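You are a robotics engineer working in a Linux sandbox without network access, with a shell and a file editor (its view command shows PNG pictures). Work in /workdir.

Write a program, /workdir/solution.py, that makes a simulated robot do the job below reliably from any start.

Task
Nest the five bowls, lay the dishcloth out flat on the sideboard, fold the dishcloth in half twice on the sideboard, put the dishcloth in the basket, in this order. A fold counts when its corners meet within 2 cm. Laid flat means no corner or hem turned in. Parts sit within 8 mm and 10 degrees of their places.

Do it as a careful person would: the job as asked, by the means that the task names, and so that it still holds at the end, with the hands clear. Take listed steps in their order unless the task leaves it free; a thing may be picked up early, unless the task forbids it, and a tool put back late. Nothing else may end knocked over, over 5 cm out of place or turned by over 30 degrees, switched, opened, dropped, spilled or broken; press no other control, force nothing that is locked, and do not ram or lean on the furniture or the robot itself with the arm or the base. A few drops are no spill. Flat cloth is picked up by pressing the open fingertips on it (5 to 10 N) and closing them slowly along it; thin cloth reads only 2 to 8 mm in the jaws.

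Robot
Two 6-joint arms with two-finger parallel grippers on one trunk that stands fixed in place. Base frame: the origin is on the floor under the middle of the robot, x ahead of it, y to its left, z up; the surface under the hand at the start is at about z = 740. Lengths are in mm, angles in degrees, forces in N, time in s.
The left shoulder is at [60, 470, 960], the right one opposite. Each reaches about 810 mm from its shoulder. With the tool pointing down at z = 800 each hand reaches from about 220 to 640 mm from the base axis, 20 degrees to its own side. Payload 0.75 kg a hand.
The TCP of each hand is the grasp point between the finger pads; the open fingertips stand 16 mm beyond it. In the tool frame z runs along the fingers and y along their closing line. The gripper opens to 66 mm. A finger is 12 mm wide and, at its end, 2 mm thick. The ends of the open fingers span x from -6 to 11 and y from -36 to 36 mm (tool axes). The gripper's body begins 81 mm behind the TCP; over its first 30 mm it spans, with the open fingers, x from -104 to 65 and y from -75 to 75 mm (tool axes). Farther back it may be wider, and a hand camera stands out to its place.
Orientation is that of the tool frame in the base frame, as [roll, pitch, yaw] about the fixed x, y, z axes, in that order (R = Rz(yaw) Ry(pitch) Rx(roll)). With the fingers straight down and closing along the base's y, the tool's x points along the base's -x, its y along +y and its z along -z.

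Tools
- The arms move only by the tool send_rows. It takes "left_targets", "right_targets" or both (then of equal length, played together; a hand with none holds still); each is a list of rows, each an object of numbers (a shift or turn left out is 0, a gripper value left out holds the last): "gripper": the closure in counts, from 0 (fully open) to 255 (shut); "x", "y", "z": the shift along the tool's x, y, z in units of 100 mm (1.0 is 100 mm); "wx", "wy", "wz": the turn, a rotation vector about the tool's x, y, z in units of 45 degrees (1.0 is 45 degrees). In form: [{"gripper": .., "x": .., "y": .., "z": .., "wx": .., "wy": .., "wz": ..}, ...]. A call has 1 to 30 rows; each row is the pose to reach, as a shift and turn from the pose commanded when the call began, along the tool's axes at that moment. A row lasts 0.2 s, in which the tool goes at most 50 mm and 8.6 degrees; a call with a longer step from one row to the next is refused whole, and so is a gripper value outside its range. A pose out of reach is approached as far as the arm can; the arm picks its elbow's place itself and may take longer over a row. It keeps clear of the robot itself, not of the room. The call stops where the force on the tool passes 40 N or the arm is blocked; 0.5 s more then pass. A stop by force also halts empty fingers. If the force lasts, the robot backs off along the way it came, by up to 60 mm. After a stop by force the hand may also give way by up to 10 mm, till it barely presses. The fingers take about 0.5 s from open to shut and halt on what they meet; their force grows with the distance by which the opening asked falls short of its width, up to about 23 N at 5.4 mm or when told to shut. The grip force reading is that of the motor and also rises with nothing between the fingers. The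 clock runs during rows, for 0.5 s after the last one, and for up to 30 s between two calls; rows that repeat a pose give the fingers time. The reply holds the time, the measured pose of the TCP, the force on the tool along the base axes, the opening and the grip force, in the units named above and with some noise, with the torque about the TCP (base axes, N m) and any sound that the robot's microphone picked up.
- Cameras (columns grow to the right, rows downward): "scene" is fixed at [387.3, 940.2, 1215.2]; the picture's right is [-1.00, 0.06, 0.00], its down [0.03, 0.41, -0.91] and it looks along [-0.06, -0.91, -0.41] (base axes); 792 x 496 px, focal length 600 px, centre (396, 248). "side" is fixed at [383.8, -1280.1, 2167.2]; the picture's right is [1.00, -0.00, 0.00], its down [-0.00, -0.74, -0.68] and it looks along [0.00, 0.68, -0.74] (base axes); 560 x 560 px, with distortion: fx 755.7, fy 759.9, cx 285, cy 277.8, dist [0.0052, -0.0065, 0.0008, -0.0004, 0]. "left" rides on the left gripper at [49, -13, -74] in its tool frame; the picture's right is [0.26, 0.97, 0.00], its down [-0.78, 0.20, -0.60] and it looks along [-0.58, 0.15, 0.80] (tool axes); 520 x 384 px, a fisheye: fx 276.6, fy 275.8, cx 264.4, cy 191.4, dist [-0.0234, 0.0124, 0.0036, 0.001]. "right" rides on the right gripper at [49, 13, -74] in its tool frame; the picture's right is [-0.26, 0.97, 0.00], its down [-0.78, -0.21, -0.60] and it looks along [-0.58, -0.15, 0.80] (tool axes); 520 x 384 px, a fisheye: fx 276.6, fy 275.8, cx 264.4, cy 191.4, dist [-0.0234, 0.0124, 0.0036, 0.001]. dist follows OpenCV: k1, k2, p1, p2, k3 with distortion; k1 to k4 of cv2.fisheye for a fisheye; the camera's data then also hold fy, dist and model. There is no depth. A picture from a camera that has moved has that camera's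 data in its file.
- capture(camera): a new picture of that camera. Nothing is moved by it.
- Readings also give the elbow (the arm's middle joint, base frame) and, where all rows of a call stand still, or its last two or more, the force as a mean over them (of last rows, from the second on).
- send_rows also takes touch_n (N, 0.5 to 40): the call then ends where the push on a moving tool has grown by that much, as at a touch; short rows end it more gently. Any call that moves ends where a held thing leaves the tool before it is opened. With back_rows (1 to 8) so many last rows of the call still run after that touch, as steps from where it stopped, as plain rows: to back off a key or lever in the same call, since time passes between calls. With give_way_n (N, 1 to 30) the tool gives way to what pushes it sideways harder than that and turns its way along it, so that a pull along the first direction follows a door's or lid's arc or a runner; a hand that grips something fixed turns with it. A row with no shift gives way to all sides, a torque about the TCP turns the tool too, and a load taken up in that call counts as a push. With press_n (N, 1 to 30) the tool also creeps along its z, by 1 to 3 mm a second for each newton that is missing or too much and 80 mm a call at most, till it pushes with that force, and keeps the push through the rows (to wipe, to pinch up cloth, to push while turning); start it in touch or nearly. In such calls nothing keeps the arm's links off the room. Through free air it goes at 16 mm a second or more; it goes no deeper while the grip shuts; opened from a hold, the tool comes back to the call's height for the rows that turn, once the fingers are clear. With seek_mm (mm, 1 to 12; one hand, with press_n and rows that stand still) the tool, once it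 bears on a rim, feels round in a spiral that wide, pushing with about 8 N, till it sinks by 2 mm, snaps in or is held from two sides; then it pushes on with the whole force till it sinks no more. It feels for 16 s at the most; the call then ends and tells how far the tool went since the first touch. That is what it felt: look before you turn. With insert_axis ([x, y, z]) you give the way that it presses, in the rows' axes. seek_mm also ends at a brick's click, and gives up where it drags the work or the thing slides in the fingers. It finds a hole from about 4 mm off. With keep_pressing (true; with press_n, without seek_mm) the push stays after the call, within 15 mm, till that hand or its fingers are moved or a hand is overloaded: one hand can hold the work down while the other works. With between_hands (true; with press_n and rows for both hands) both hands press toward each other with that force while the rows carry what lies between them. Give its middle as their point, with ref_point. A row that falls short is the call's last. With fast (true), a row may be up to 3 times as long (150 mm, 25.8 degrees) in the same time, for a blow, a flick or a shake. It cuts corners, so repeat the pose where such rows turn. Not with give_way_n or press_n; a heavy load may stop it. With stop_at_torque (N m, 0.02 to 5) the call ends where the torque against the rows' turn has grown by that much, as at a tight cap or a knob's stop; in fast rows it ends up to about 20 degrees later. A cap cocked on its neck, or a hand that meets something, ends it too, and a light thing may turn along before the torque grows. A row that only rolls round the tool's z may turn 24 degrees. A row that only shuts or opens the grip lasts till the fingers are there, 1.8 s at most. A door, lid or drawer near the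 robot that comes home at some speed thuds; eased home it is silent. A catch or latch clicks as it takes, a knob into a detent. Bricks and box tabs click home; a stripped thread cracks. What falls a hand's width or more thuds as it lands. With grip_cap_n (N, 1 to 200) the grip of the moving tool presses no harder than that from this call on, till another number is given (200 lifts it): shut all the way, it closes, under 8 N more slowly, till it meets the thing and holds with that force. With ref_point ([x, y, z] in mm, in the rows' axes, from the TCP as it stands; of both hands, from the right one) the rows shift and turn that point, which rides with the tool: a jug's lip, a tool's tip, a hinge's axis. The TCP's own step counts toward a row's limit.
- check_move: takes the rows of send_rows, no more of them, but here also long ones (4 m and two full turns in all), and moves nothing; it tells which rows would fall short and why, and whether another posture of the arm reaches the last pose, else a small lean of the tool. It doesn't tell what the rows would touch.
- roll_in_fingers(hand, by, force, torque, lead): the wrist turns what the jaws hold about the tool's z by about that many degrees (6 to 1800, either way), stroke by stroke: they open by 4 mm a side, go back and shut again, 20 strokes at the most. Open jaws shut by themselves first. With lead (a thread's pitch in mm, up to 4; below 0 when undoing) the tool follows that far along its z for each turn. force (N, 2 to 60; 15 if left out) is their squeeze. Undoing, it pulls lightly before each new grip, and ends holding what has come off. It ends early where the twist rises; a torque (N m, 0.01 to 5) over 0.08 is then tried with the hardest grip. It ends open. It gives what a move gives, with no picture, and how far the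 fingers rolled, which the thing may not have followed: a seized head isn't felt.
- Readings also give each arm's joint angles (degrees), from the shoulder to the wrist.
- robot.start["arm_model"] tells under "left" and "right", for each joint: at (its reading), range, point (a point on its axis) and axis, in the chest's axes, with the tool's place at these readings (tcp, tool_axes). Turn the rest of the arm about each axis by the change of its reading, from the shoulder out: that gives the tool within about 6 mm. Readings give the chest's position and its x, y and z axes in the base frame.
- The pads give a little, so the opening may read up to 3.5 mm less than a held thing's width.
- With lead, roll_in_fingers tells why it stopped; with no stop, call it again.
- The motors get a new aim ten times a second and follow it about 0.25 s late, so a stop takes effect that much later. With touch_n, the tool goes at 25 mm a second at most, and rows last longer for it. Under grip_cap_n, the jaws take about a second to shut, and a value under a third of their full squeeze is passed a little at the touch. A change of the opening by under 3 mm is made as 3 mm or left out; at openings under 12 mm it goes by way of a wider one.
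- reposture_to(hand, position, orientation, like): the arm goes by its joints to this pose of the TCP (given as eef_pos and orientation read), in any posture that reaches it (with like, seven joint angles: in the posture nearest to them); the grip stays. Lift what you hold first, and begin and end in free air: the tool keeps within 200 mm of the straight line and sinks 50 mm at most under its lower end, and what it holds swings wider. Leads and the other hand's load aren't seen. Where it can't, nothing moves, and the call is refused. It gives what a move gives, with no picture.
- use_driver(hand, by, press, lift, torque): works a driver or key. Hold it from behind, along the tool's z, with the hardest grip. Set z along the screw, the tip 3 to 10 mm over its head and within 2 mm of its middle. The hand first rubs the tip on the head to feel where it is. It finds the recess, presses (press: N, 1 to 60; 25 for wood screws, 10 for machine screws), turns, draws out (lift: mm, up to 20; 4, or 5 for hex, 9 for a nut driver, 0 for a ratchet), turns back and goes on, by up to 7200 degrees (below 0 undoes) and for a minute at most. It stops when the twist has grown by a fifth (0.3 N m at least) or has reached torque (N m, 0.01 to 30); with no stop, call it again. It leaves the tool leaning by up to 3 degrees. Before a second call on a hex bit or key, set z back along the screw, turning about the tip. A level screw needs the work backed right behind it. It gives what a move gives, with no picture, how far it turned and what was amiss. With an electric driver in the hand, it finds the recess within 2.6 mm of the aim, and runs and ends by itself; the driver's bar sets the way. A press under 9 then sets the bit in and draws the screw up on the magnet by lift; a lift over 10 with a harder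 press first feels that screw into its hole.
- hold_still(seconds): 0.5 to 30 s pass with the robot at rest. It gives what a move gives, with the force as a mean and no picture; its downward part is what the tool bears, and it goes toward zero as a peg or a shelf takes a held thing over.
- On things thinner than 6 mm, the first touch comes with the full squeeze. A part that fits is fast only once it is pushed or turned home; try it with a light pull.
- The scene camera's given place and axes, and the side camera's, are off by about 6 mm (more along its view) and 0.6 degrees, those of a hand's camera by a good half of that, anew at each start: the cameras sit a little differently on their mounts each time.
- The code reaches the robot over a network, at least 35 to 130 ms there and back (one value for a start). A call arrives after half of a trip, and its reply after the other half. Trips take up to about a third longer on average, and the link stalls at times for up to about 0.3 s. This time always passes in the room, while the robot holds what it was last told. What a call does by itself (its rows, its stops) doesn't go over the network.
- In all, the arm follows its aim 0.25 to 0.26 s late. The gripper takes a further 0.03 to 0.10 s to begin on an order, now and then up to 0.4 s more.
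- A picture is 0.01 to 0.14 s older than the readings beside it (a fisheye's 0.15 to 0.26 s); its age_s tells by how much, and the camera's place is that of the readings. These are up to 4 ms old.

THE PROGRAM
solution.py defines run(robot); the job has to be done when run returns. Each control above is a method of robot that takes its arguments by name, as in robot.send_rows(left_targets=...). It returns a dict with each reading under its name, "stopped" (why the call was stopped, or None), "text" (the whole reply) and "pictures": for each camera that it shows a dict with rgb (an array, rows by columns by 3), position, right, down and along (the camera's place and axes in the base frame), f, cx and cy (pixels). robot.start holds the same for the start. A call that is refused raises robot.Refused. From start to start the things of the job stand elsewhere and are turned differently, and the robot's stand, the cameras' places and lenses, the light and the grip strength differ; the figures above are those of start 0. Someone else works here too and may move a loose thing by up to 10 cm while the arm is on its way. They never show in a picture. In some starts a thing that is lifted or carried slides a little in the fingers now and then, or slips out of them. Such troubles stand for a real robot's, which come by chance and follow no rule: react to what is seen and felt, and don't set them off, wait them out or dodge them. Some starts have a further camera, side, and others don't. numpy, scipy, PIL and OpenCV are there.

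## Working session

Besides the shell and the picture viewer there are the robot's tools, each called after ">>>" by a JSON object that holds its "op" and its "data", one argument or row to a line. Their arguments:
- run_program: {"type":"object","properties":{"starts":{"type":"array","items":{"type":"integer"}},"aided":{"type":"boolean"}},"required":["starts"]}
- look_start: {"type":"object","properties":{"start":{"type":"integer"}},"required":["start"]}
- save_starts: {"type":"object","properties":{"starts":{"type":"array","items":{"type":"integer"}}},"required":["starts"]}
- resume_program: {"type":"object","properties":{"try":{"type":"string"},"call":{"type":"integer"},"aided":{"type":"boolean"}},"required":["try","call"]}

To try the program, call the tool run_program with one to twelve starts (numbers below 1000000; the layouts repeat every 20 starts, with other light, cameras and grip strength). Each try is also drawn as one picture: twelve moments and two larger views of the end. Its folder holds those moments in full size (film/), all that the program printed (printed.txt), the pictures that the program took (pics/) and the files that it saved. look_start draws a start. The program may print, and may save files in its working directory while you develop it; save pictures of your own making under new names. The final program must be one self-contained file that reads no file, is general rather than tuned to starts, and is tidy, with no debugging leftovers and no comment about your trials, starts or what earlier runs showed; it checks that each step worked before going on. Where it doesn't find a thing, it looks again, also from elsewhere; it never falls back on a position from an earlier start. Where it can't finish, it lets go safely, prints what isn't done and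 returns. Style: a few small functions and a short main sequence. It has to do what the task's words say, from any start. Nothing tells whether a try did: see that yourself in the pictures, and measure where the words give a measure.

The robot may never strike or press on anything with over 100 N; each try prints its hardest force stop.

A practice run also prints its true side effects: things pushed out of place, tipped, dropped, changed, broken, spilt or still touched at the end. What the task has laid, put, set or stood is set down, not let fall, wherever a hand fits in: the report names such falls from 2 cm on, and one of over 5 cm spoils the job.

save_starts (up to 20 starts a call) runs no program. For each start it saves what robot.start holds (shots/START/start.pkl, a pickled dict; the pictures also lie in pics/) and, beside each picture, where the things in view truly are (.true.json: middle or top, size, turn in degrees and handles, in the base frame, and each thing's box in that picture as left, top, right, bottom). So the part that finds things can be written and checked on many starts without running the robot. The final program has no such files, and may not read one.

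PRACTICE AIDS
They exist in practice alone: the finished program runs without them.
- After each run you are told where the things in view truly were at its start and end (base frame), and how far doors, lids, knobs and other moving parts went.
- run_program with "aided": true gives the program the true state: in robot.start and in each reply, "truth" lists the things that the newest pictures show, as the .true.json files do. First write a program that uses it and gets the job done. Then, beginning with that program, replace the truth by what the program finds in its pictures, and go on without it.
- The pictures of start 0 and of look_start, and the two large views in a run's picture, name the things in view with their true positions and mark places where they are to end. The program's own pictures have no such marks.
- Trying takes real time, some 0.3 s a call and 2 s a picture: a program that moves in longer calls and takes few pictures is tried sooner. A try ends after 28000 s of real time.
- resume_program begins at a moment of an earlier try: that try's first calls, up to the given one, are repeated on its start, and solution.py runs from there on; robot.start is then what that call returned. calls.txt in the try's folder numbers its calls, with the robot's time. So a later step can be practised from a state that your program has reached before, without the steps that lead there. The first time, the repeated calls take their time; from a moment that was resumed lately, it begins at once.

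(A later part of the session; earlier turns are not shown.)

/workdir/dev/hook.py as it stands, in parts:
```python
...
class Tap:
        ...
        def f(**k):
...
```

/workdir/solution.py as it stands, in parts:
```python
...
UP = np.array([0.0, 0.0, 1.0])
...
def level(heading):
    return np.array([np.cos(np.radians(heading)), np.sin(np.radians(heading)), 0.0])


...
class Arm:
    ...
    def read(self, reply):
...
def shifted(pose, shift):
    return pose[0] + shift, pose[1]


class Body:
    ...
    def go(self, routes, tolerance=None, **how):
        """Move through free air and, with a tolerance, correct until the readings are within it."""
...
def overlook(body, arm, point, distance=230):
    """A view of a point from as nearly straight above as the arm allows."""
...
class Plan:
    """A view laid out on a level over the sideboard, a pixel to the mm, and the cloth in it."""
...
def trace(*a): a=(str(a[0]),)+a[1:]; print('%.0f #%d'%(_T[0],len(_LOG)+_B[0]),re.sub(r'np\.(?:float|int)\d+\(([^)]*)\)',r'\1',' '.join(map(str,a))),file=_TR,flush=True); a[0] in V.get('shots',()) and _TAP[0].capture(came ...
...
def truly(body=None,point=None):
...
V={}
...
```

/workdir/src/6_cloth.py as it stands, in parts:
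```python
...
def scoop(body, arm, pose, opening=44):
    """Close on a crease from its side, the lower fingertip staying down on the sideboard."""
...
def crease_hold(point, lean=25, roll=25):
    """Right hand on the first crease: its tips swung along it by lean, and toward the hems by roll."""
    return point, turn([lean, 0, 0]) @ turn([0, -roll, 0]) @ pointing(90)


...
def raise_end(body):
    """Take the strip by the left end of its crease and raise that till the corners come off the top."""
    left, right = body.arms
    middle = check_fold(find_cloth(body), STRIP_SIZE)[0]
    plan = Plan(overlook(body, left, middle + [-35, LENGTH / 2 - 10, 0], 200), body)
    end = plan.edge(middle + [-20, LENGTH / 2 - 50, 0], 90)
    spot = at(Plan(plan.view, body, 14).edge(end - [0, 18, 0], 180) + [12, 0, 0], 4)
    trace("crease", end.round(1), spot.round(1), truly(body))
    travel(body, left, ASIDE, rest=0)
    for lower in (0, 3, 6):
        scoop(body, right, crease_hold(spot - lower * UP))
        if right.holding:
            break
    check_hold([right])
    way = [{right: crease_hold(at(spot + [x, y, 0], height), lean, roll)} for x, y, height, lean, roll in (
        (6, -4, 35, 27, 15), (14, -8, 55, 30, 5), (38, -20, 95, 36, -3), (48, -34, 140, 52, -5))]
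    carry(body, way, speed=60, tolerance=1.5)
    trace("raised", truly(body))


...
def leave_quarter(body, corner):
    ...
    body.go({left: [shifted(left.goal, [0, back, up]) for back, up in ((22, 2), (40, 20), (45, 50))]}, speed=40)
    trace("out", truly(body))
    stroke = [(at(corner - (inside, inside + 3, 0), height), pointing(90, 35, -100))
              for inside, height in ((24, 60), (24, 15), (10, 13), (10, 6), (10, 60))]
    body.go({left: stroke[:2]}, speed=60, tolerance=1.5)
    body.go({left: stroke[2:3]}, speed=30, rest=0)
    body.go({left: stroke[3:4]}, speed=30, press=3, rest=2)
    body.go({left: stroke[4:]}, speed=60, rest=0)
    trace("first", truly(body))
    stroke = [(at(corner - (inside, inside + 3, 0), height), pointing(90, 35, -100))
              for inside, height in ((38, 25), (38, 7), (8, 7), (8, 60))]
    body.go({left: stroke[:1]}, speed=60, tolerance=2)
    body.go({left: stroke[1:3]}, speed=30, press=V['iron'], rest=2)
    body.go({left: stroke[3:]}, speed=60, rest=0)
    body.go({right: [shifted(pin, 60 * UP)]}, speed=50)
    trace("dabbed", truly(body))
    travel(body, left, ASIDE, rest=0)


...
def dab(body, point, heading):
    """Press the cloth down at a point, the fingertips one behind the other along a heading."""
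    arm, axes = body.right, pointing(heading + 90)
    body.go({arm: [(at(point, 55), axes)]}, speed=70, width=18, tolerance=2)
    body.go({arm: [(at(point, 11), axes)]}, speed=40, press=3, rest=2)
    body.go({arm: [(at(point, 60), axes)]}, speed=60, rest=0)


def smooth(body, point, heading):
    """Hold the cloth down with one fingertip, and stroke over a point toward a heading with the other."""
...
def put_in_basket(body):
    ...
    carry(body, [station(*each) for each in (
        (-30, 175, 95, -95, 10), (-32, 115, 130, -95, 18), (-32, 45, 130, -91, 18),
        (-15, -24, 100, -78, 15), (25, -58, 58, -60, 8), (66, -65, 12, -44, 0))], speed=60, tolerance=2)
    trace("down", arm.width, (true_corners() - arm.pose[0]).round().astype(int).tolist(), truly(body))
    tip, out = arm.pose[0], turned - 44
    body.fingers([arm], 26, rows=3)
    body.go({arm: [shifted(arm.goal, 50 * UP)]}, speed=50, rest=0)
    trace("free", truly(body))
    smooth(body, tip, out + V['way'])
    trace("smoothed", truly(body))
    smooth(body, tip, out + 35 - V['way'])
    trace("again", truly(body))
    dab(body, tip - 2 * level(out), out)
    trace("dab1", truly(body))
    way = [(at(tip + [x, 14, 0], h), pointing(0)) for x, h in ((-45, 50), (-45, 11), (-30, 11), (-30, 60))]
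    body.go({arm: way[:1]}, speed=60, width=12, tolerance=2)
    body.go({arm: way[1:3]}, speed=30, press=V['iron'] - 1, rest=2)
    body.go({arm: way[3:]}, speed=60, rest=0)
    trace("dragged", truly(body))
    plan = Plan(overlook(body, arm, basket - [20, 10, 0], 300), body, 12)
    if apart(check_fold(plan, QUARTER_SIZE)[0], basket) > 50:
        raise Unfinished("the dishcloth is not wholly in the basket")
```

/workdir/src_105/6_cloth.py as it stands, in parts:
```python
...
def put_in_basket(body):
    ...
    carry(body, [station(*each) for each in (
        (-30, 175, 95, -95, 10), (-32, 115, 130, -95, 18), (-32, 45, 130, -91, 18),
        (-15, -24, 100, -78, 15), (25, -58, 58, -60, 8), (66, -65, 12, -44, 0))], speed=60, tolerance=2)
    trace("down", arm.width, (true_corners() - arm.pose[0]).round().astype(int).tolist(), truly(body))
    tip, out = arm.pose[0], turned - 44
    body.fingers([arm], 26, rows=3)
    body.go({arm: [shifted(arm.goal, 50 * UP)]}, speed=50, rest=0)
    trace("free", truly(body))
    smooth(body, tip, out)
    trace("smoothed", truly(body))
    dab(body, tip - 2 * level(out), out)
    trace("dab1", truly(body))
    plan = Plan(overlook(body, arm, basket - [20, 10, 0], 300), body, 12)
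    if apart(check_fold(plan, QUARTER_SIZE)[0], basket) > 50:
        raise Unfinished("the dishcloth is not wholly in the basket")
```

```bash
cd /workdir; grep -h "scooped" runs/10[3456]_start*/trace.txt 2>/dev/null | wc -l; for r in runs/10[346]_start*; do echo -n "${r:5} "; grep -h "scooped\|#[0-9]* crease" $r/trace.txt | sed -E 's/^[0-9]+ #[0-9]+ //; s/\| GAPS (\[[^]]*\]).* NL (\[[^]]*\]).* top ([0-9]+).*/\1 \2 \3/' | tr -s ' ' | head -3 | tr '\n' ';' | cut -c1-230; echo; done; ls runs/106_start241/pics | tail -32 | tr '\n' ' '; cat dev/ends.py
```

```text
40
103_start200 crease [391.3 131.6 740. ] [346.8 113.6 744. ] [0, -3, 2] [472, 136, 741] 758;scooped 3.4 [0.8 2.2 4.1] [-5, -2, 2] [474, 135, 741] 758;

103_start201 crease [394.3 129.2 740. ] [350.8 111.2 744. ] [1, -2, 1] [468, 139, 741] 757;scooped 2.4 [ 0.1 -0.2 2.4] [-5, -2, 2] [467, 139, 741] 758;

103_start202 crease [391.4 129.6 740. ] [346.9 111.6 744. ] [3, -3, 1] [471, 135, 741] 757;scooped 2.3 [ 2.2 -0.7 3.3] [-3, -2, 2] [467, 137, 741] 757;

103_start203 crease [391.9 126.1 740. ] [347.4 108.1 744. ] [2, -3, 2] [472, 134, 741] 757;scooped 2.2 [ 3.1 -3.1 1.4] [-1, -4, 2] [471, 135, 741] 758;

103_start204 crease [396. 128.5 740. ] [353.5 110.5 744. ] [3, -1, 1] [472, 131, 741] 757;scooped 2.0 [2.8 2.5 7.2] [-3, 1, 2] [473, 131, 741] 757;

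103_start205 crease [394.3 128.7 740. ] [349.8 110.7 744. ] [1, -3, 1] [468, 135, 741] 757;scooped 2.2 [0.2 1.5 4.7] [-4, -2, 2] [463, 138, 741] 758;

103_start206 crease [392.4 127.6 740. ] [348.9 109.6 744. ] [2, -3, 1] [465, 137, 741] 758;scooped 2.4 [-0.1 1. 2.5] [-4, -1, 2] [464, 137, 741] 758;

103_start207 crease [392.4 128.1 740. ] [348.9 110.1 744. ] [1, -4, 1] [463, 135, 741] 758;scooped 2.4 [-0.4 2.7 2.9] [-4, -3, 2] [461, 136, 741] 758;

103_start208 crease [392.2 126.8 740. ] [347.7 108.8 744. ] [2, -3, 2] [467, 133, 741] 757;scooped 2.2 [1.7 0.9 3.4] [-2, -2, 3] [464, 134, 741] 758;

103_start209 crease [393.5 129. 740. ] [347. 111. 744.] [0, -2, 2] [473, 136, 741] 757;scooped 2.4 [1.2 0.6 3.2] [-6, -3, 2] [467, 138, 741] 758;

103_start210 crease [393.7 126.3 740. ] [350.2 108.3 744. ] [2, -4, 1] [473, 136, 741] 758;scooped 2.2 [2.4 0.1 2.5] [-2, -4, 2] [471, 136, 741] 759;

103_start211 crease [391.2 128.1 740. ] [347.7 110.1 744. ] [1, -1, 1] [469, 136, 741] 757;scooped 2.2 [ 2.1 -2.6 2.2] [-2, -1, 2] [468, 136, 741] 758;

104_start212 crease [392.9 129.1 740. ] [348.4 111.1 744. ] [2, -2, 1] [471, 135, 741] 757;scooped 2.2 [0.2 2.4 5. ] [-4, -1, 2] [467, 136, 741] 758;

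104_start213 crease [395.2 126. 740. ] [350.7 108. 744. ] [1, -4, 2] [484, 132, 741] 771;scooped 2.2 [2.6 0.5 8.2] [-4, -3, 2] [485, 133, 741] 772;

104_start214 crease [393.9 130.1 740. ] [346.4 112.1 744. ] [1, -3, 2] [475, 138, 741] 758;scooped 2.2 [-0.4 2. 5.2] [-6, -2, 2] [468, 141, 741] 758;

104_start215 crease [392.8 128.7 740. ] [349.3 110.7 744. ] [0, -3, 2] [475, 134, 741] 757;scooped 2.5 [-0.1 -0.1 2.7] [-5, -3, 2] [469, 136, 741] 757;

104_start216 crease [393.2 126.8 740. ] [348.7 108.8 744. ] [5, -3, 1] [460, 138, 741] 757;scooped 2.3 [-0.7 0.5 1.3] [-3, -2, 2] [459, 139, 741] 759;

104_start217 crease [389.2 124.6 740. ] [346.7 106.6 744. ] [3, -3, 1] [464, 135, 741] 757;scooped 1.9 [1.6 3.4 6.9] [0, -1, 2] [467, 133, 741] 758;

104_start218 crease [389.1 125.1 740. ] [347.6 107.1 744. ] [8, 8, 1] [464, 120, 741] 765;scooped 2.6 [-1.1 3.3 2.8] [-3, 11, 1] [464, 120, 741] 764;

104_start219 crease [392.6 128.6 740. ] [347.1 110.6 744. ] [0, -2, 2] [470, 136, 741] 758;scooped 3.8 [-0.7 -1.2 2.1] [-5, -1, 2] [471, 135, 741] 758;

104_start220 crease [394. 132. 740.] [349.5 114. 744. ] [2, -2, 1] [473, 132, 741] 757;scooped 2.0 [2.5 1.7 8. ] [-6, 0, 2] [472, 133, 741] 757;

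104_start221 crease [392. 128.5 740. ] [348.5 110.5 744. ] [0, -1, 2] [466, 138, 741] 757;scooped 2.2 [-0.1 1.8 3.1] [-5, -1, 2] [464, 139, 741] 758;

104_start222 crease [395.8 125.7 740. ] [350.3 107.7 744. ] [-1, -1, 2] [475, 135, 741] 758;scooped 2.1 [-0. 0.1 3.8] [-5, -2, 2] [469, 137, 741] 758;

104_start223 crease [394.6 127.2 740. ] [350.1 109.2 744. ] [2, -3, 1] [475, 133, 741] 757;scooped 2.2 [1.2 1.1 4.1] [-6, -1, 2] [475, 133, 741] 757;

106_start224 crease [390.5 128.5 740. ] [346. 110.5 744. ] [3, -4, 1] [464, 133, 741] 757;scooped 2.2 [-0.2 0.8 4.4] [-5, -2, 2] [461, 135, 741] 757;

106_start229 crease [392.4 126.1 740. ] [349.9 108.1 744. ] [2, -3, 1] [473, 133, 741] 757;scooped 2.2 [0.8 1.2 4.1] [-3, -1, 2] [474, 132, 741] 757;

106_start231 crease [393.9 128.6 740. ] [349.4 110.6 744. ] [0, -2, 2] [471, 135, 741] 757;scooped 2.0 [3.9 2.6 7.2] [-4, -1, 2] [474, 134, 741] 758;

106_start232 crease [392.2 129.3 740. ] [346.7 111.3 744. ] [2, -4, 1] [469, 135, 741] 757;scooped 2.0 [-0.4 3.4 4.9] [-4, -3, 2] [463, 137, 741] 757;

106_start234 crease [391.4 129.6 740. ] [345.9 111.6 744. ] [2, 0, 1] [474, 132, 741] 757;scooped 2.5 [ 1.9 -1.1 2.3] [-6, 1, 2] [471, 133, 741] 757;

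106_start236 crease [394.7 128.3 740. ] [350.2 110.3 744. ] [1, -3, 1] [464, 138, 741] 757;scooped 2.3 [ 3.9 -1.7 2.4] [-3, -2, 2] [465, 138, 741] 759;

106_start237 crease [391.4 127. 740. ] [346.9 109. 744. ] [3, -2, 1] [464, 138, 741] 757;scooped 2.2 [1.3 3.1 8.1] [-2, 0, 2] [468, 139, 741] 758;

106_start238 crease [392.6 128.4 740. ] [348.1 110.4 744. ] [1, -2, 2] [472, 133, 741] 757;scooped 2.5 [ 0.5 -0. 2.8] [-6, -1, 2] [469, 134, 741] 757;

106_start239 crease [393.1 127.1 740. ] [349.6 109.1 744. ] [1, -1, 1] [470, 134, 741] 757;scooped 1.9 [1.5 2. 7.3] [-6, 1, 2] [471, 133, 741] 758;

106_start240 crease [393.8 131.2 740. ] [348.3 113.2 744. ] [1, -2, 1] [476, 135, 741] 757;scooped 2.1 [1.9 1.9 6.2] [-7, 0, 2] [470, 138, 741] 757;

106_start241 crease [394.4 132.3 740. ] [347.9 114.3 744. ] [0, -3, 2] [466, 142, 741] 768;scooped 0.0 [-0.5 -0.4 2.5] [-1, -3, 2] [467, 142, 741] 769;scooped 0.0 [-0.2 2.2 4.6] [-3, -3, 2] [456, 146, 741] 770;

106_start242 crease [392.5 128. 740. ] [349. 110. 744.] [0, -2, 2] [473, 137, 741] 758;scooped 2.5 [-0.9 1.7 3.6] [-6, -1, 2] [468, 138, 741] 758;

336_right.json 336_right.png 340_left.json 340_left.png 347_right.json 347_right.png 350_left.json 350_left.png 390_left.json 390_left.png 392_left.json 392_left.png 426_left.json 426_left.png 434_left.json 434_left.png 485_right.json 485_right.png 488_right.json 488_right.png 490_right.json 490_right.png 498_right.json 498_right.png 502_right.json 502_right.png 504_right.json 504_right.png 508_right.json 508_right.png 511_right.json 511_right.png import sys,glob,numpy as np,cv2,os
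# contact sheet of the last n hand pictures of a run
r=sys.argv[1]; n=int(sys.argv[2]); skip=int(sys.argv[3]) if len(sys.argv)>3 else 0
fs=sorted(f for f in glob.glob('/workdir/runs/%s/pics/*.png'%r) if 'scene' not in f and 'side' not in f)
fs=fs[-n-skip:len(fs)-skip]
ims=[cv2.putText(cv2.imread(f),os.path.basename(f),(5,20),0,0.6,(0,255,0),2) for f in fs]
while len(ims)%3: ims.append(ims[0]*0)
cv2.imwrite('/workdir/v/%s.jpg'%(sys.argv[4] if len(sys.argv)>4 else 'a'),np.vstack([np.hstack(ims[i:i+3]) for i in range(0,len(ims),3)]))
```

```bash
cd /workdir; python3 dev/row.py hang0,fold1,raised,spread,hang1,turn,low,out 103 104 106 | cut -c1-220; for r in runs/106_start*; do echo -n "${r:5} "; grep -h " free \| smoothed \| again \| dab1 \| dragged " $r/trace.txt | sed -E 's/.*SPREAD [0-9.]+ at (\[[^]]*\]).*/\1/' | tr '\n' ' '; echo; done
```

```text
103 200 143,10,0,21,14 han(18,-5|13,-1) fol(0,-3|1,1) rai(9,-5|1,0) spr(4,-5|1,0) han(4,-4|-9,-27) tur(5,-5|-1,2) low26.2 out12.5
103 201 143,13,1,21,24 han(13,-3|23,2) fol(1,-2|1,1) rai(7,-6|2,1) spr(4,-8|2,1) han(5,-6|-5,-19) tur(4,-8|0,-1) low23.2 out14.6
103 202 137,13,0,21,24 han(11,-2|16,1) fol(3,-3|1,1) rai(7,-5|1,1) spr(8,-9|1,1) han(7,-9|-2,-20) tur(5,-10|2,-7) low27.9 out12.7
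103 203 137,10,1,21,24 han(13,-4|30,1) fol(2,-3|1,0) rai(8,-5|2,0) spr(0,-7|1,-1) han(0,-6|0,-13) tur(1,-6|5,-5) low27.7 out15.8
103 204 143,13,0,19,14 han(12,-6|17,2) fol(3,-1|2,3) rai(5,-4|2,2) spr(3,-5|2,2) han(4,-5|-7,-24) tur(3,-6|-2,2) low27.3 out14.0
103 205 143,13,1,19,14 han(16,-4|15,-1) fol(1,-3|1,0) rai(5,-7|2,0) spr(-4,-14|1,0) han(-17,-1|11,-9) tur(-34,-9|1,-7) - -
103 206 137,10,0,19,14 han(16,-1|29,2) fol(2,-3|1,1) rai(6,-5|1,1) spr(5,-5|2,0) han(5,-4|-2,-22) tur(5,-4|0,-3) low27.7 out11.4
103 207 137,13,1,19,24 han(15,-3|26,1) fol(1,-4|0,-1) rai(5,-7|1,0) spr(5,-7|0,-1) han(5,-6|-5,-18) tur(4,-6|0,-3) low26.6 out10.6
103 208 143,13,0,21,24 han(15,-4|22,1) fol(2,-3|2,0) rai(8,-5|2,0) spr(5,-9|1,0) han(4,-7|-3,-10) tur(3,-9|6,-9) low24.3 out13.0
103 209 143,10,1,21,24 han(11,-4|23,-1) fol(0,-2|2,-1) rai(6,-6|1,0) spr(5,-6|1,0) han(5,-5|-5,-12) tur(5,-6|5,-10) low28.0 out12.9
103 210 137,13,0,21,14 han(12,-4|15,-1) fol(2,-4|2,0) rai(7,-6|1,0) spr(9,-7|1,0) han(9,-7|-4,-17) tur(8,-7|-1,2) low27.7 out14.8
103 211 137,13,1,21,14 han(16,-3|26,1) fol(1,-1|1,-1) rai(6,-5|2,0) spr(6,-6|2,0) han(7,-5|-6,-15) tur(6,-6|-2,3) low27.4 out12.7
104 212 18,1 han(19,-3|21,3) fol(2,-2|1,1) rai(6,-5|2,2) spr(5,-7|1,2) han(4,-6|-1,-14) tur(5,-6|3,-5) low25.2 out11.5
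104 213 20,1 han(16,-7|31,3) fol(1,-4|-2,-1) rai(4,-8|-1,0) spr(6,-6|-1,0) han(6,-6|2,-17) tur(6,-6|-12,-16) low34.4 out17.8
104 214 18,4 han(23,-2|27,1) fol(1,-3|3,0) rai(5,-6|3,0) spr(3,-4|2,0) han(2,-4|-3,-20) tur(2,-4|4,-2) low25.0 out13.5
104 215 20,4 han(12,-4|16,1) fol(0,-3|0,0) rai(5,-6|0,0) spr(5,-7|1,1) han(5,-6|4,-30) tur(5,-6|3,-2) low25.1 out9.5
104 216 18,1 han(17,-1|30,2) fol(5,-3|0,0) rai(6,-5|1,0) spr(5,-5|1,1) han(4,-5|-3,-23) tur(4,-6|3,-2) low26.7 out9.4
104 217 20,1 han(12,-2|26,1) fol(3,-3|2,1) rai(11,-4|1,1) spr(4,-6|1,0) han(5,-5|-7,-16) tur(5,-7|0,-1) low24.8 out13.3
104 218 18,4 han(14,-1|47,-26) fol(8,8|43,-27) rai(1,-14|47,-22) spr(16,-17|47,-13) han(16,-10|-16,-17) tur(15,-14|-2,18) low37.2 out36.5
104 219 20,4 han(15,-4|29,2) fol(0,-2|1,-1) rai(6,-7|1,0) spr(-5,-4|1,0) han(-4,-3|7,-33) tur(-4,-3|6,-5) - -
104 220 18,1 han(17,-5|18,1) fol(2,-2|1,1) rai(6,-4|1,1) spr(3,-4|2,2) han(3,-4|-8,-12) tur(3,-4|2,-5) low22.8 out8.1
104 221 20,1 han(11,-3|23,1) fol(0,-1|1,0) rai(8,-4|2,1) spr(8,-6|2,0) han(9,-5|-8,-18) tur(6,-7|-1,0) low25.8 out7.9
104 222 18,4 han(4,-1|30,0) fol(-1,-1|2,-1) rai(7,-6|2,-1) spr(7,-8|2,-1) han(7,-6|-2,-14) tur(7,-7|3,-4) low25.6 out13.7
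104 223 20,4 han(15,-4|17,3) fol(2,-3|3,4) rai(5,-6|3,4) spr(4,-4|3,4) han(4,-3|-3,-26) tur(2,-4|0,-3) low27.6 out8.8
106 224 0,2 han(19,-4|15,-1) fol(3,-4|1,-1) rai(5,-7|0,-1) spr(5,-7|1,0) han(5,-6|5,-34) tur(5,-8|1,-3) low24.7 out12.7
106 229 35,2 han(17,-4|29,1) fol(2,-3|1,-1) rai(6,-5|1,0) spr(5,-6|1,0) han(4,-5|-3,-27) tur(4,-5|2,-2) low26.0 out11.5
106 231 35,4 han(15,-2|26,0) fol(0,-2|2,0) rai(4,-6|2,1) spr(3,-7|3,0) han(3,-6|-7,-10) tur(2,-7|-2,2) low28.5 out13.7
106 232 0,2 han(11,-4|20,1) fol(2,-4|0,0) rai(7,-7|-1,0) spr(5,-9|0,1) han(5,-6|-5,-18) tur(5,-8|2,-5) low25.1 out11.2
106 234 0,4 han(15,0|9,2) fol(2,0|2,3) rai(5,-4|2,3) spr(4,-7|1,3) han(5,-5|-7,-13) tur(4,-6|1,-3) low25.5 out10.5
106 236 0,2 han(10,-1|34,3) fol(1,-3|2,0) rai(6,-5|2,0) spr(0,-8|2,0) han(2,-6|-3,-29) tur(2,-7|4,-3) low25.5 out10.3
106 237 35,2 han(10,-4|22,2) fol(3,-2|2,2) rai(4,-3|2,2) spr(4,-4|2,1) han(3,-4|1,-20) tur(3,-4|22,-9) low39.4 out37.1
106 238 0,4 han(15,-5|18,1) fol(1,-2|4,1) rai(6,-5|3,1) spr(5,-5|3,1) han(6,-4|-6,-17) tur(5,-5|-1,2) low28.7 out9.3
106 239 35,4 han(14,0|28,2) fol(1,-1|3,2) rai(6,-4|3,1) spr(4,-4|3,1) han(4,-4|-3,-20) tur(3,-4|2,0) low24.4 out8.1
106 240 0,2 han(15,-4|22,2) fol(1,-2|2,2) rai(4,-6|1,2) spr(2,-4|1,1) han(2,-3|-8,-22) tur(2,-3|1,-5) low22.1 out12.4
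106 241 35,2 han(7,-3|29,9) fol(0,-3|-4,6) rai(-26,-23|-2,6) spr(-79,14|2,15) han? tur? low? out(-60,-18|-87,2)
106 242 0,4 han(7,-3|32,1) fol(0,-2|2,-1) rai(4,-5|3,0) spr(5,-4|2,-1) han(5,-4|-4,-17) tur(4,-4|3,-6) low26.3 out13.7
106_start224 [512, -430, 754] [516, -431, 748] [559, -428, 748] [559, -429, 748] [566, -426, 752] 
106_start229 [516, -424, 751] [524, -422, 748] [522, -421, 748] [522, -421, 748] [534, -416, 748] 
106_start231 [514, -426, 750] [540, -419, 749] [538, -417, 749] [538, -418, 749] [553, -410, 749] 
106_start232 [514, -426, 749] [514, -426, 747] [534, -421, 747] [533, -421, 747] [547, -415, 747] 
106_start234 [516, -430, 750] [520, -430, 747] [521, -426, 747] [521, -426, 746] [536, -422, 747] 
106_start236 [514, -423, 748] [518, -426, 748] [522, -424, 748] [522, -424, 747] [522, -424, 747] 
106_start237 [512, -416, 749] [543, -407, 746] [543, -405, 747] [542, -406, 747] [542, -406, 747] 
106_start238 [514, -427, 751] [516, -428, 747] [516, -426, 747] [517, -426, 746] [534, -424, 747] 
106_start239 [520, -434, 756] [536, -430, 749] [536, -428, 752] [535, -430, 752] [552, -428, 752] 
106_start240 [521, -427, 752] [526, -425, 746] [526, -423, 748] [526, -422, 747] [541, -419, 747] 
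106_start241 
106_start242 [514, -423, 749] [515, -426, 747] [521, -422, 748] [520, -422, 748] [538, -418, 748] 
```

```bash
cd /workdir; ls runs/106_start241/pics | grep png | tr '\n' ' '; echo; grep -n "capture\|Capture" runs/106_start241/calls.txt | tail -32 | cut -c1-80 | tr '\n' ';'; ls runs/106_start241/film; cut -c1-250 runs/106_start241/trace.txt | grep -B8 -A3 "checkpoint fold1"; cut -c1-250 runs/104_start213/trace.txt | grep -B8 -A3 "checkpoint fold1";  cut -c1-250 runs/104_start218/trace.txt | grep -B8 -A3 "checkpoint fold1"
```

```text
000_left.png 000_right.png 000_scene.png 000_side.png 005_right.png 007_right.png 010_right.png 012_right.png 014_right.png 017_right.png 019_right.png 022_right.png 026_left.png 028_left.png 031_left.png 033_left.png 036_left.png 038_left.png 041_left.png 043_left.png 048_left.png 062_right.png 075_left.png 079_left.png 088_right.png 098_left.png 102_left.png 116_right.png 126_left.png 129_left.png 139_right.png 147_left.png 150_left.png 156_left.png 158_right.png 161_right.png 172_left.png 186_left.png 188_left.png 198_left.png 200_right.png 214_right.png 217_left.png 230_left.png 232_right.png 244_left.png 246_right.png 248_right.png 250_left.png 254_right.png 256_right.png 258_left.png 287_right.png 290_right.png 293_left.png 336_right.png 340_left.png 347_right.png 350_left.png 390_left.png 392_left.png 426_left.png 434_left.png 485_right.png 488_right.png 490_right.png 498_right.png 502_right.png 504_right.png 508_right.png 511_right.png 
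167:167 249.2 s capture;169:169 251.3 s capture;182:182 271.3 s capture;184:184 274.5 s capture;196:196 293.0 s capture;198:198 296.1 s capture;209:209 312.1 s capture;211:211 315.2 s capture;213:213 318.0 s capture;215:215 320.7 s capture;218:218 325.2 s capture;220:220 329.3 s capture;222:222 333.8 s capture;249:249 376.1 s capture;251:251 377.6 s capture;254:254 381.5 s capture;295:295 439.1 s capture;298:298 443.5 s capture;305:305 457.4 s capture;308:308 461.8 s capture;346:346 514.7 s capture;348:348 516.6 s capture;380:380 561.9 s capture;388:388 569.8 s capture;437:437 643.4 s capture;439:439 646.7 s capture;441:441 650.2 s capture;449:449 666.9 s capture;453:453 671.9 s capture;455:455 675.4 s capture;459:459 680.7 s capture;461:461 684.1 s capture;00_0s.png
01_25s.png
02_71s.png
03_93s.png
04_133s.png
05_166s.png
06_233s.png
07_290s.png
08_399s.png
09_493s.png
10_647s.png
11_686s.png
321 #215 corner 45 [560. 185.] [560. 185.] True err3 [5, -4]
325 #218 flat? [359. 273. 361. 280.] [455. 453.] 0.952 | [[277, 187, 744], [282, -170, 741], [557, -170, 741], [555, 189, 741]] top 744 open 1.00
325 #218 checkpoint flat | [[277, 187, 744], [282, -170, 741], [557, -170, 741], [555, 189, 741]] top 744 open 1.00
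329 #220 hem right 22.5 [-1.1  0.   0. ] | [[277, 187, 744], [282, -170, 741], [557, -170, 741], [555, 189, 741]] top 744 open 1.00
334 #222 hem left 15.5 [0.5 0.  0. ] | [[277, 187, 744], [282, -170, 741], [557, -170, 741], [555, 189, 741]] top 744 open 1.00
345 #232 press [([-1.7, -1.0, -0.6], 11.8, 0.23), ([2.2, -1.6, 1.5], 8.1, -0.05)]
348 #233 closed [(2.2, 33.0, 7.6), (2.2, 33.0, 9.0)]
357 #238 hang | GAPS [7, -3, 4] [29, 9, 10] NL [500, 138, 761] NR [492, -219, 760] top 892 open 0.11
368 #246 checkpoint fold1 | GAPS [0, -3, 2] [-4, 6, 2] NL [466, 142, 741] NR [472, -219, 741] top 768 open 0.50
376 #249 OUTLINE [414. -48.] [144. 357.] 3 40773 | GAPS [0, -3, 2] [-4, 6, 2] NL [466, 142, 741] NR [472, -219, 741] top 768 open 0.50
378 #251 OUTLINE [414. -48.] [143. 358.] 3 40808 | GAPS [0, -3, 2] [-4, 6, 2] NL [466, 142, 741] NR [472, -219, 741] top 768 open 0.50
381 #254 crease [394.4 132.3 740. ] [347.9 114.3 744. ] | GAPS [0, -3, 2] [-4, 6, 2] NL [466, 142, 741] NR [472, -219, 741] top 768 open 0.50
319 #220 checkpoint flat | [[291, 183, 743], [292, -173, 741], [566, -177, 741], [569, 182, 741]] top 743 open 1.00
323 #222 hem right 24.5 [-0.3  0.   0. ] | [[291, 183, 743], [292, -173, 741], [566, -177, 741], [569, 182, 741]] top 743 open 1.00
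327 #224 hem left 15.5 [0.8 0.  0. ] | [[291, 183, 743], [292, -173, 741], [566, -177, 741], [569, 182, 741]] top 743 open 1.00
334 #230 press [([-1.4, -1.5, 0.1], 11.1, -0.09), ([0.8, -1.0, 0.1], 8.7, 0.1)]
341 #231 closed [(6.6, 3.3, 7.0), (2.2, 29.2, 10.7)]
342 #232 eased [(2.2, 32.4, -7.9, 2.2), (2.2, 29.2, -2.3, 1.8)]
342 #232 tight [(2.2, 32.4), (2.2, 29.2)]
351 #237 hang | GAPS [16, -7, 3] [31, 3, 10] NL [511, 134, 761] NR [500, -226, 759] top 896 open 0.11
362 #245 checkpoint fold1 | GAPS [1, -4, 2] [-2, -1, 2] NL [484, 132, 741] NR [480, -229, 741] top 771 open 0.51
370 #248 OUTLINE [415. -51.] [142. 364.] 2 38550 | GAPS [1, -4, 2] [-2, -1, 2] NL [484, 132, 741] NR [480, -229, 741] top 771 open 0.51
371 #250 OUTLINE [415. -51.] [141. 364.] 2 38634 | GAPS [1, -4, 2] [-2, -1, 2] NL [484, 132, 741] NR [480, -229, 741] top 771 open 0.51
375 #253 crease [395.2 126.  740. ] [350.7 108.  744. ] | GAPS [1, -4, 2] [-2, -1, 2] NL [484, 132, 741] NR [480, -229, 741] top 771 open 0.51
318 #227 corner 45 [560. 185.] [559. 186.] True err3 [-1, 3]
320 #229 flat? [355. 275. 357. 280.] [452. 450.] 0.95 | [[281, 183, 744], [283, -172, 741], [559, -176, 741], [560, 183, 741]] top 744 open 1.00
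320 #229 checkpoint flat | [[281, 183, 744], [283, -172, 741], [559, -176, 741], [560, 183, 741]] top 744 open 1.00
324 #231 hem right 25.5 [ 0.1 -0.   0. ] | [[281, 183, 744], [283, -172, 741], [559, -176, 741], [560, 183, 741]] top 744 open 1.00
329 #233 hem left 16.5 [0.2 0.  0. ] | [[281, 183, 744], [283, -172, 741], [559, -176, 741], [560, 183, 741]] top 744 open 1.00
338 #242 press [([-0.9, -0.9, 1.4], 11.1, 0.11), ([0.5, -0.6, 0.2], 13.5, 0.09)]
345 #243 closed [(2.4, 17.7, 6.5), (2.2, 33.6, 8.2)]
356 #251 hang | GAPS [14, -1, -1] [47, -26, -2] NL [501, 121, 761] NR [482, -205, 779] top 895 open 0.20
368 #259 checkpoint fold1 | GAPS [8, 8, 1] [43, -27, 0] NL [464, 120, 741] NR [430, -199, 741] top 765 open 0.56
376 #262 OUTLINE [409. -57.] [372. 160.] 87 46970 | GAPS [8, 8, 1] [43, -27, 0] NL [464, 120, 741] NR [430, -199, 741] top 765 open 0.56
377 #264 OUTLINE [409. -57.] [372. 160.] 87 46985 | GAPS [8, 8, 1] [43, -27, 0] NL [464, 120, 741] NR [430, -199, 741] top 765 open 0.56
381 #267 crease [389.1 125.1 740. ] [347.6 107.1 744. ] | GAPS [8, 8, 1] [43, -27, 0] NL [464, 120, 741] NR [430, -199, 741] top 765 open 0.56
```

```bash
cd /workdir; python3 - <<'E'
import cv2,numpy as np
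fs=['runs/106_start241/pics/%s.png'%n for n in ('256_right','258_left','287_right','290_right','293_left','340_left')]
ims=[cv2.putText(cv2.imread(f),f[-14:],(5,20),0,0.6,(0,255,0),2) for f in fs]
cv2.imwrite('v/a.jpg',np.vstack([np.hstack(ims[:3]),np.hstack(ims[3:])]))
a=cv2.imread('runs/106_start241/film/08_399s.png'); print(a.shape); cv2.imwrite('v/b.jpg',a)
E
```

```text
(400, 640, 3)
```

View /workdir/v/a.jpg

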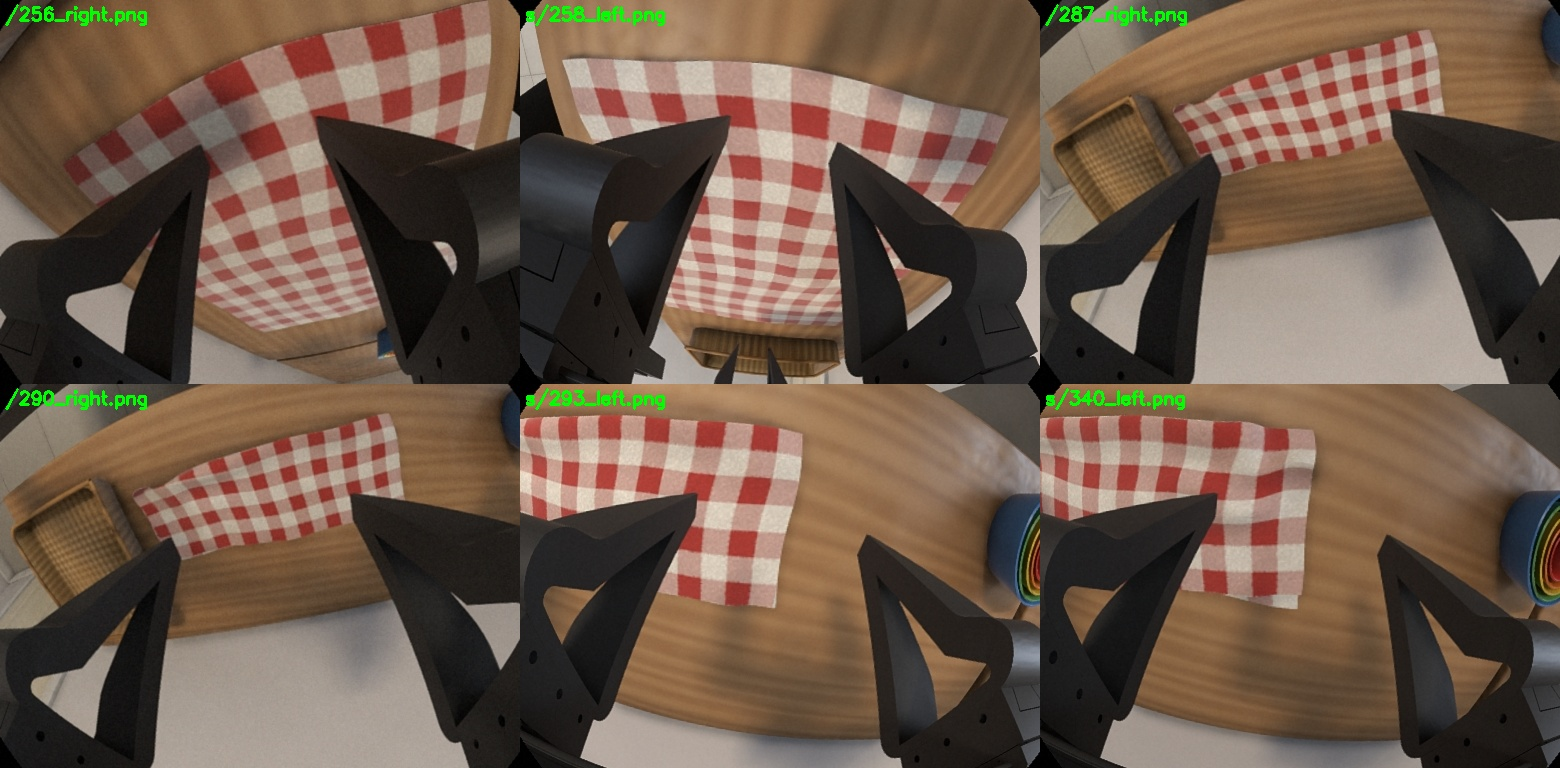

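View /workdir/v/b.jpg

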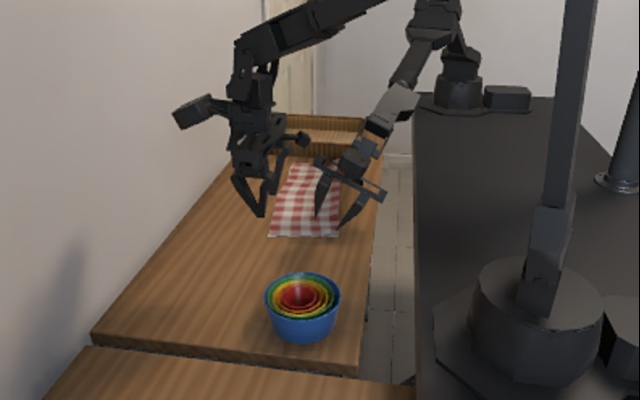

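```bash
cd /workdir; cp -r src src_106; python3 - <<'E'
p='src/6_cloth.py'; s=open(p).read()
a=s.index('    trace("first", truly(body))'); b=s.index('    body.go({right: [shifted(pin, 60 * UP)]}, speed=50)')
s=s[:a]+s[b:]
a=s.index("    smooth(body, tip, out + V['way'])"); b=s.index("    plan = Plan(overlook(body, arm, basket - [20, 10, 0], 300)")
s=s[:a]+'''    smooth(body, tip, out)
    trace("smoothed", truly(body))
    dab(body, tip - 2 * level(out), out)
    trace("dab1", truly(body))
'''+s[b:]
s=s.replace('''    for lower in (0, 3, 6):
        scoop(body, right, crease_hold(spot - lower * UP))
        if right.holding:
            break
''','''    for step in (0, 0, 0), (-7, -5, -1), (-3, -3, -1):
        spot = spot + step
        scoop(body, right, crease_hold(spot))
        if right.holding:
            break
''')
open(p,'w').write(s)
E
python3 dev/final.py; grep -n "V\[" solution.py; diff final_105.py solution.py
```

```text
unused def run
undefined set()
1490 lines; long: []
688a689
> PERCH = 41.0                                  # and of one that has slipped onto the smaller bowls' rims
721,723c722,724
<     """Look for a bowl from over its last place, then from over other parts of the sideboard."""
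<     bowl.place = at(bowl.place)
<     for point in (bowl.place, at((400, 330)), at((520, 300)), at((480, 150)), at((360, 150))):
---
>     """Look for a bowl, on the sideboard or perched on others: over its last place first, then elsewhere."""
>     last = at(bowl.place)
>     for point in (last, at((400, 330)), at((520, 300)), at((480, 150)), at((360, 150))):
728,729c729,732
<         if find_bowl(view, bowl, body.bowls, 250):
<             return
---
>         for height in (0, PERCH):
>             bowl.place = at(last, height)
>             if find_bowl(view, bowl, body.bowls, 250):
>                 return
1236,1237c1239,1241
<     for lower in (0, 3, 6):
<         scoop(body, right, crease_hold(spot - lower * UP))
---
>     for step in (0, 0, 0), (-7, -5, -1), (-3, -3, -1):
>         spot = spot + step
>         scoop(body, right, crease_hold(spot))
1383,1386c1387,1390
<     start = reaching(arm, at(middle, 8), away, least=10)
<     travel(body, arm, shifted(start, 20 * UP), width=OPEN, tolerance=2)
<     body.go({arm: [start]}, speed=30, press=4, rest=2)
<     body.go({arm: [(at(goal, 8), pointing(away + by * share)) for share in (0, 0.5, 1)]}, speed=50, press=4, rest=2)
---
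>     start = reaching(arm, at(middle, 6), away, least=10)
>     travel(body, arm, shifted(start, 22 * UP), width=OPEN, tolerance=2)
>     body.go({arm: [start]}, speed=30, press=7, rest=2)
>     body.go({arm: [(at(goal, 6), pointing(away + by * share)) for share in (0, 0.5, 1)]}, speed=50, press=7, rest=2)
```

```bash
cd /workdir; cp solution.py final_107.py; cp -r src src_107
```

```text
(no output)
```

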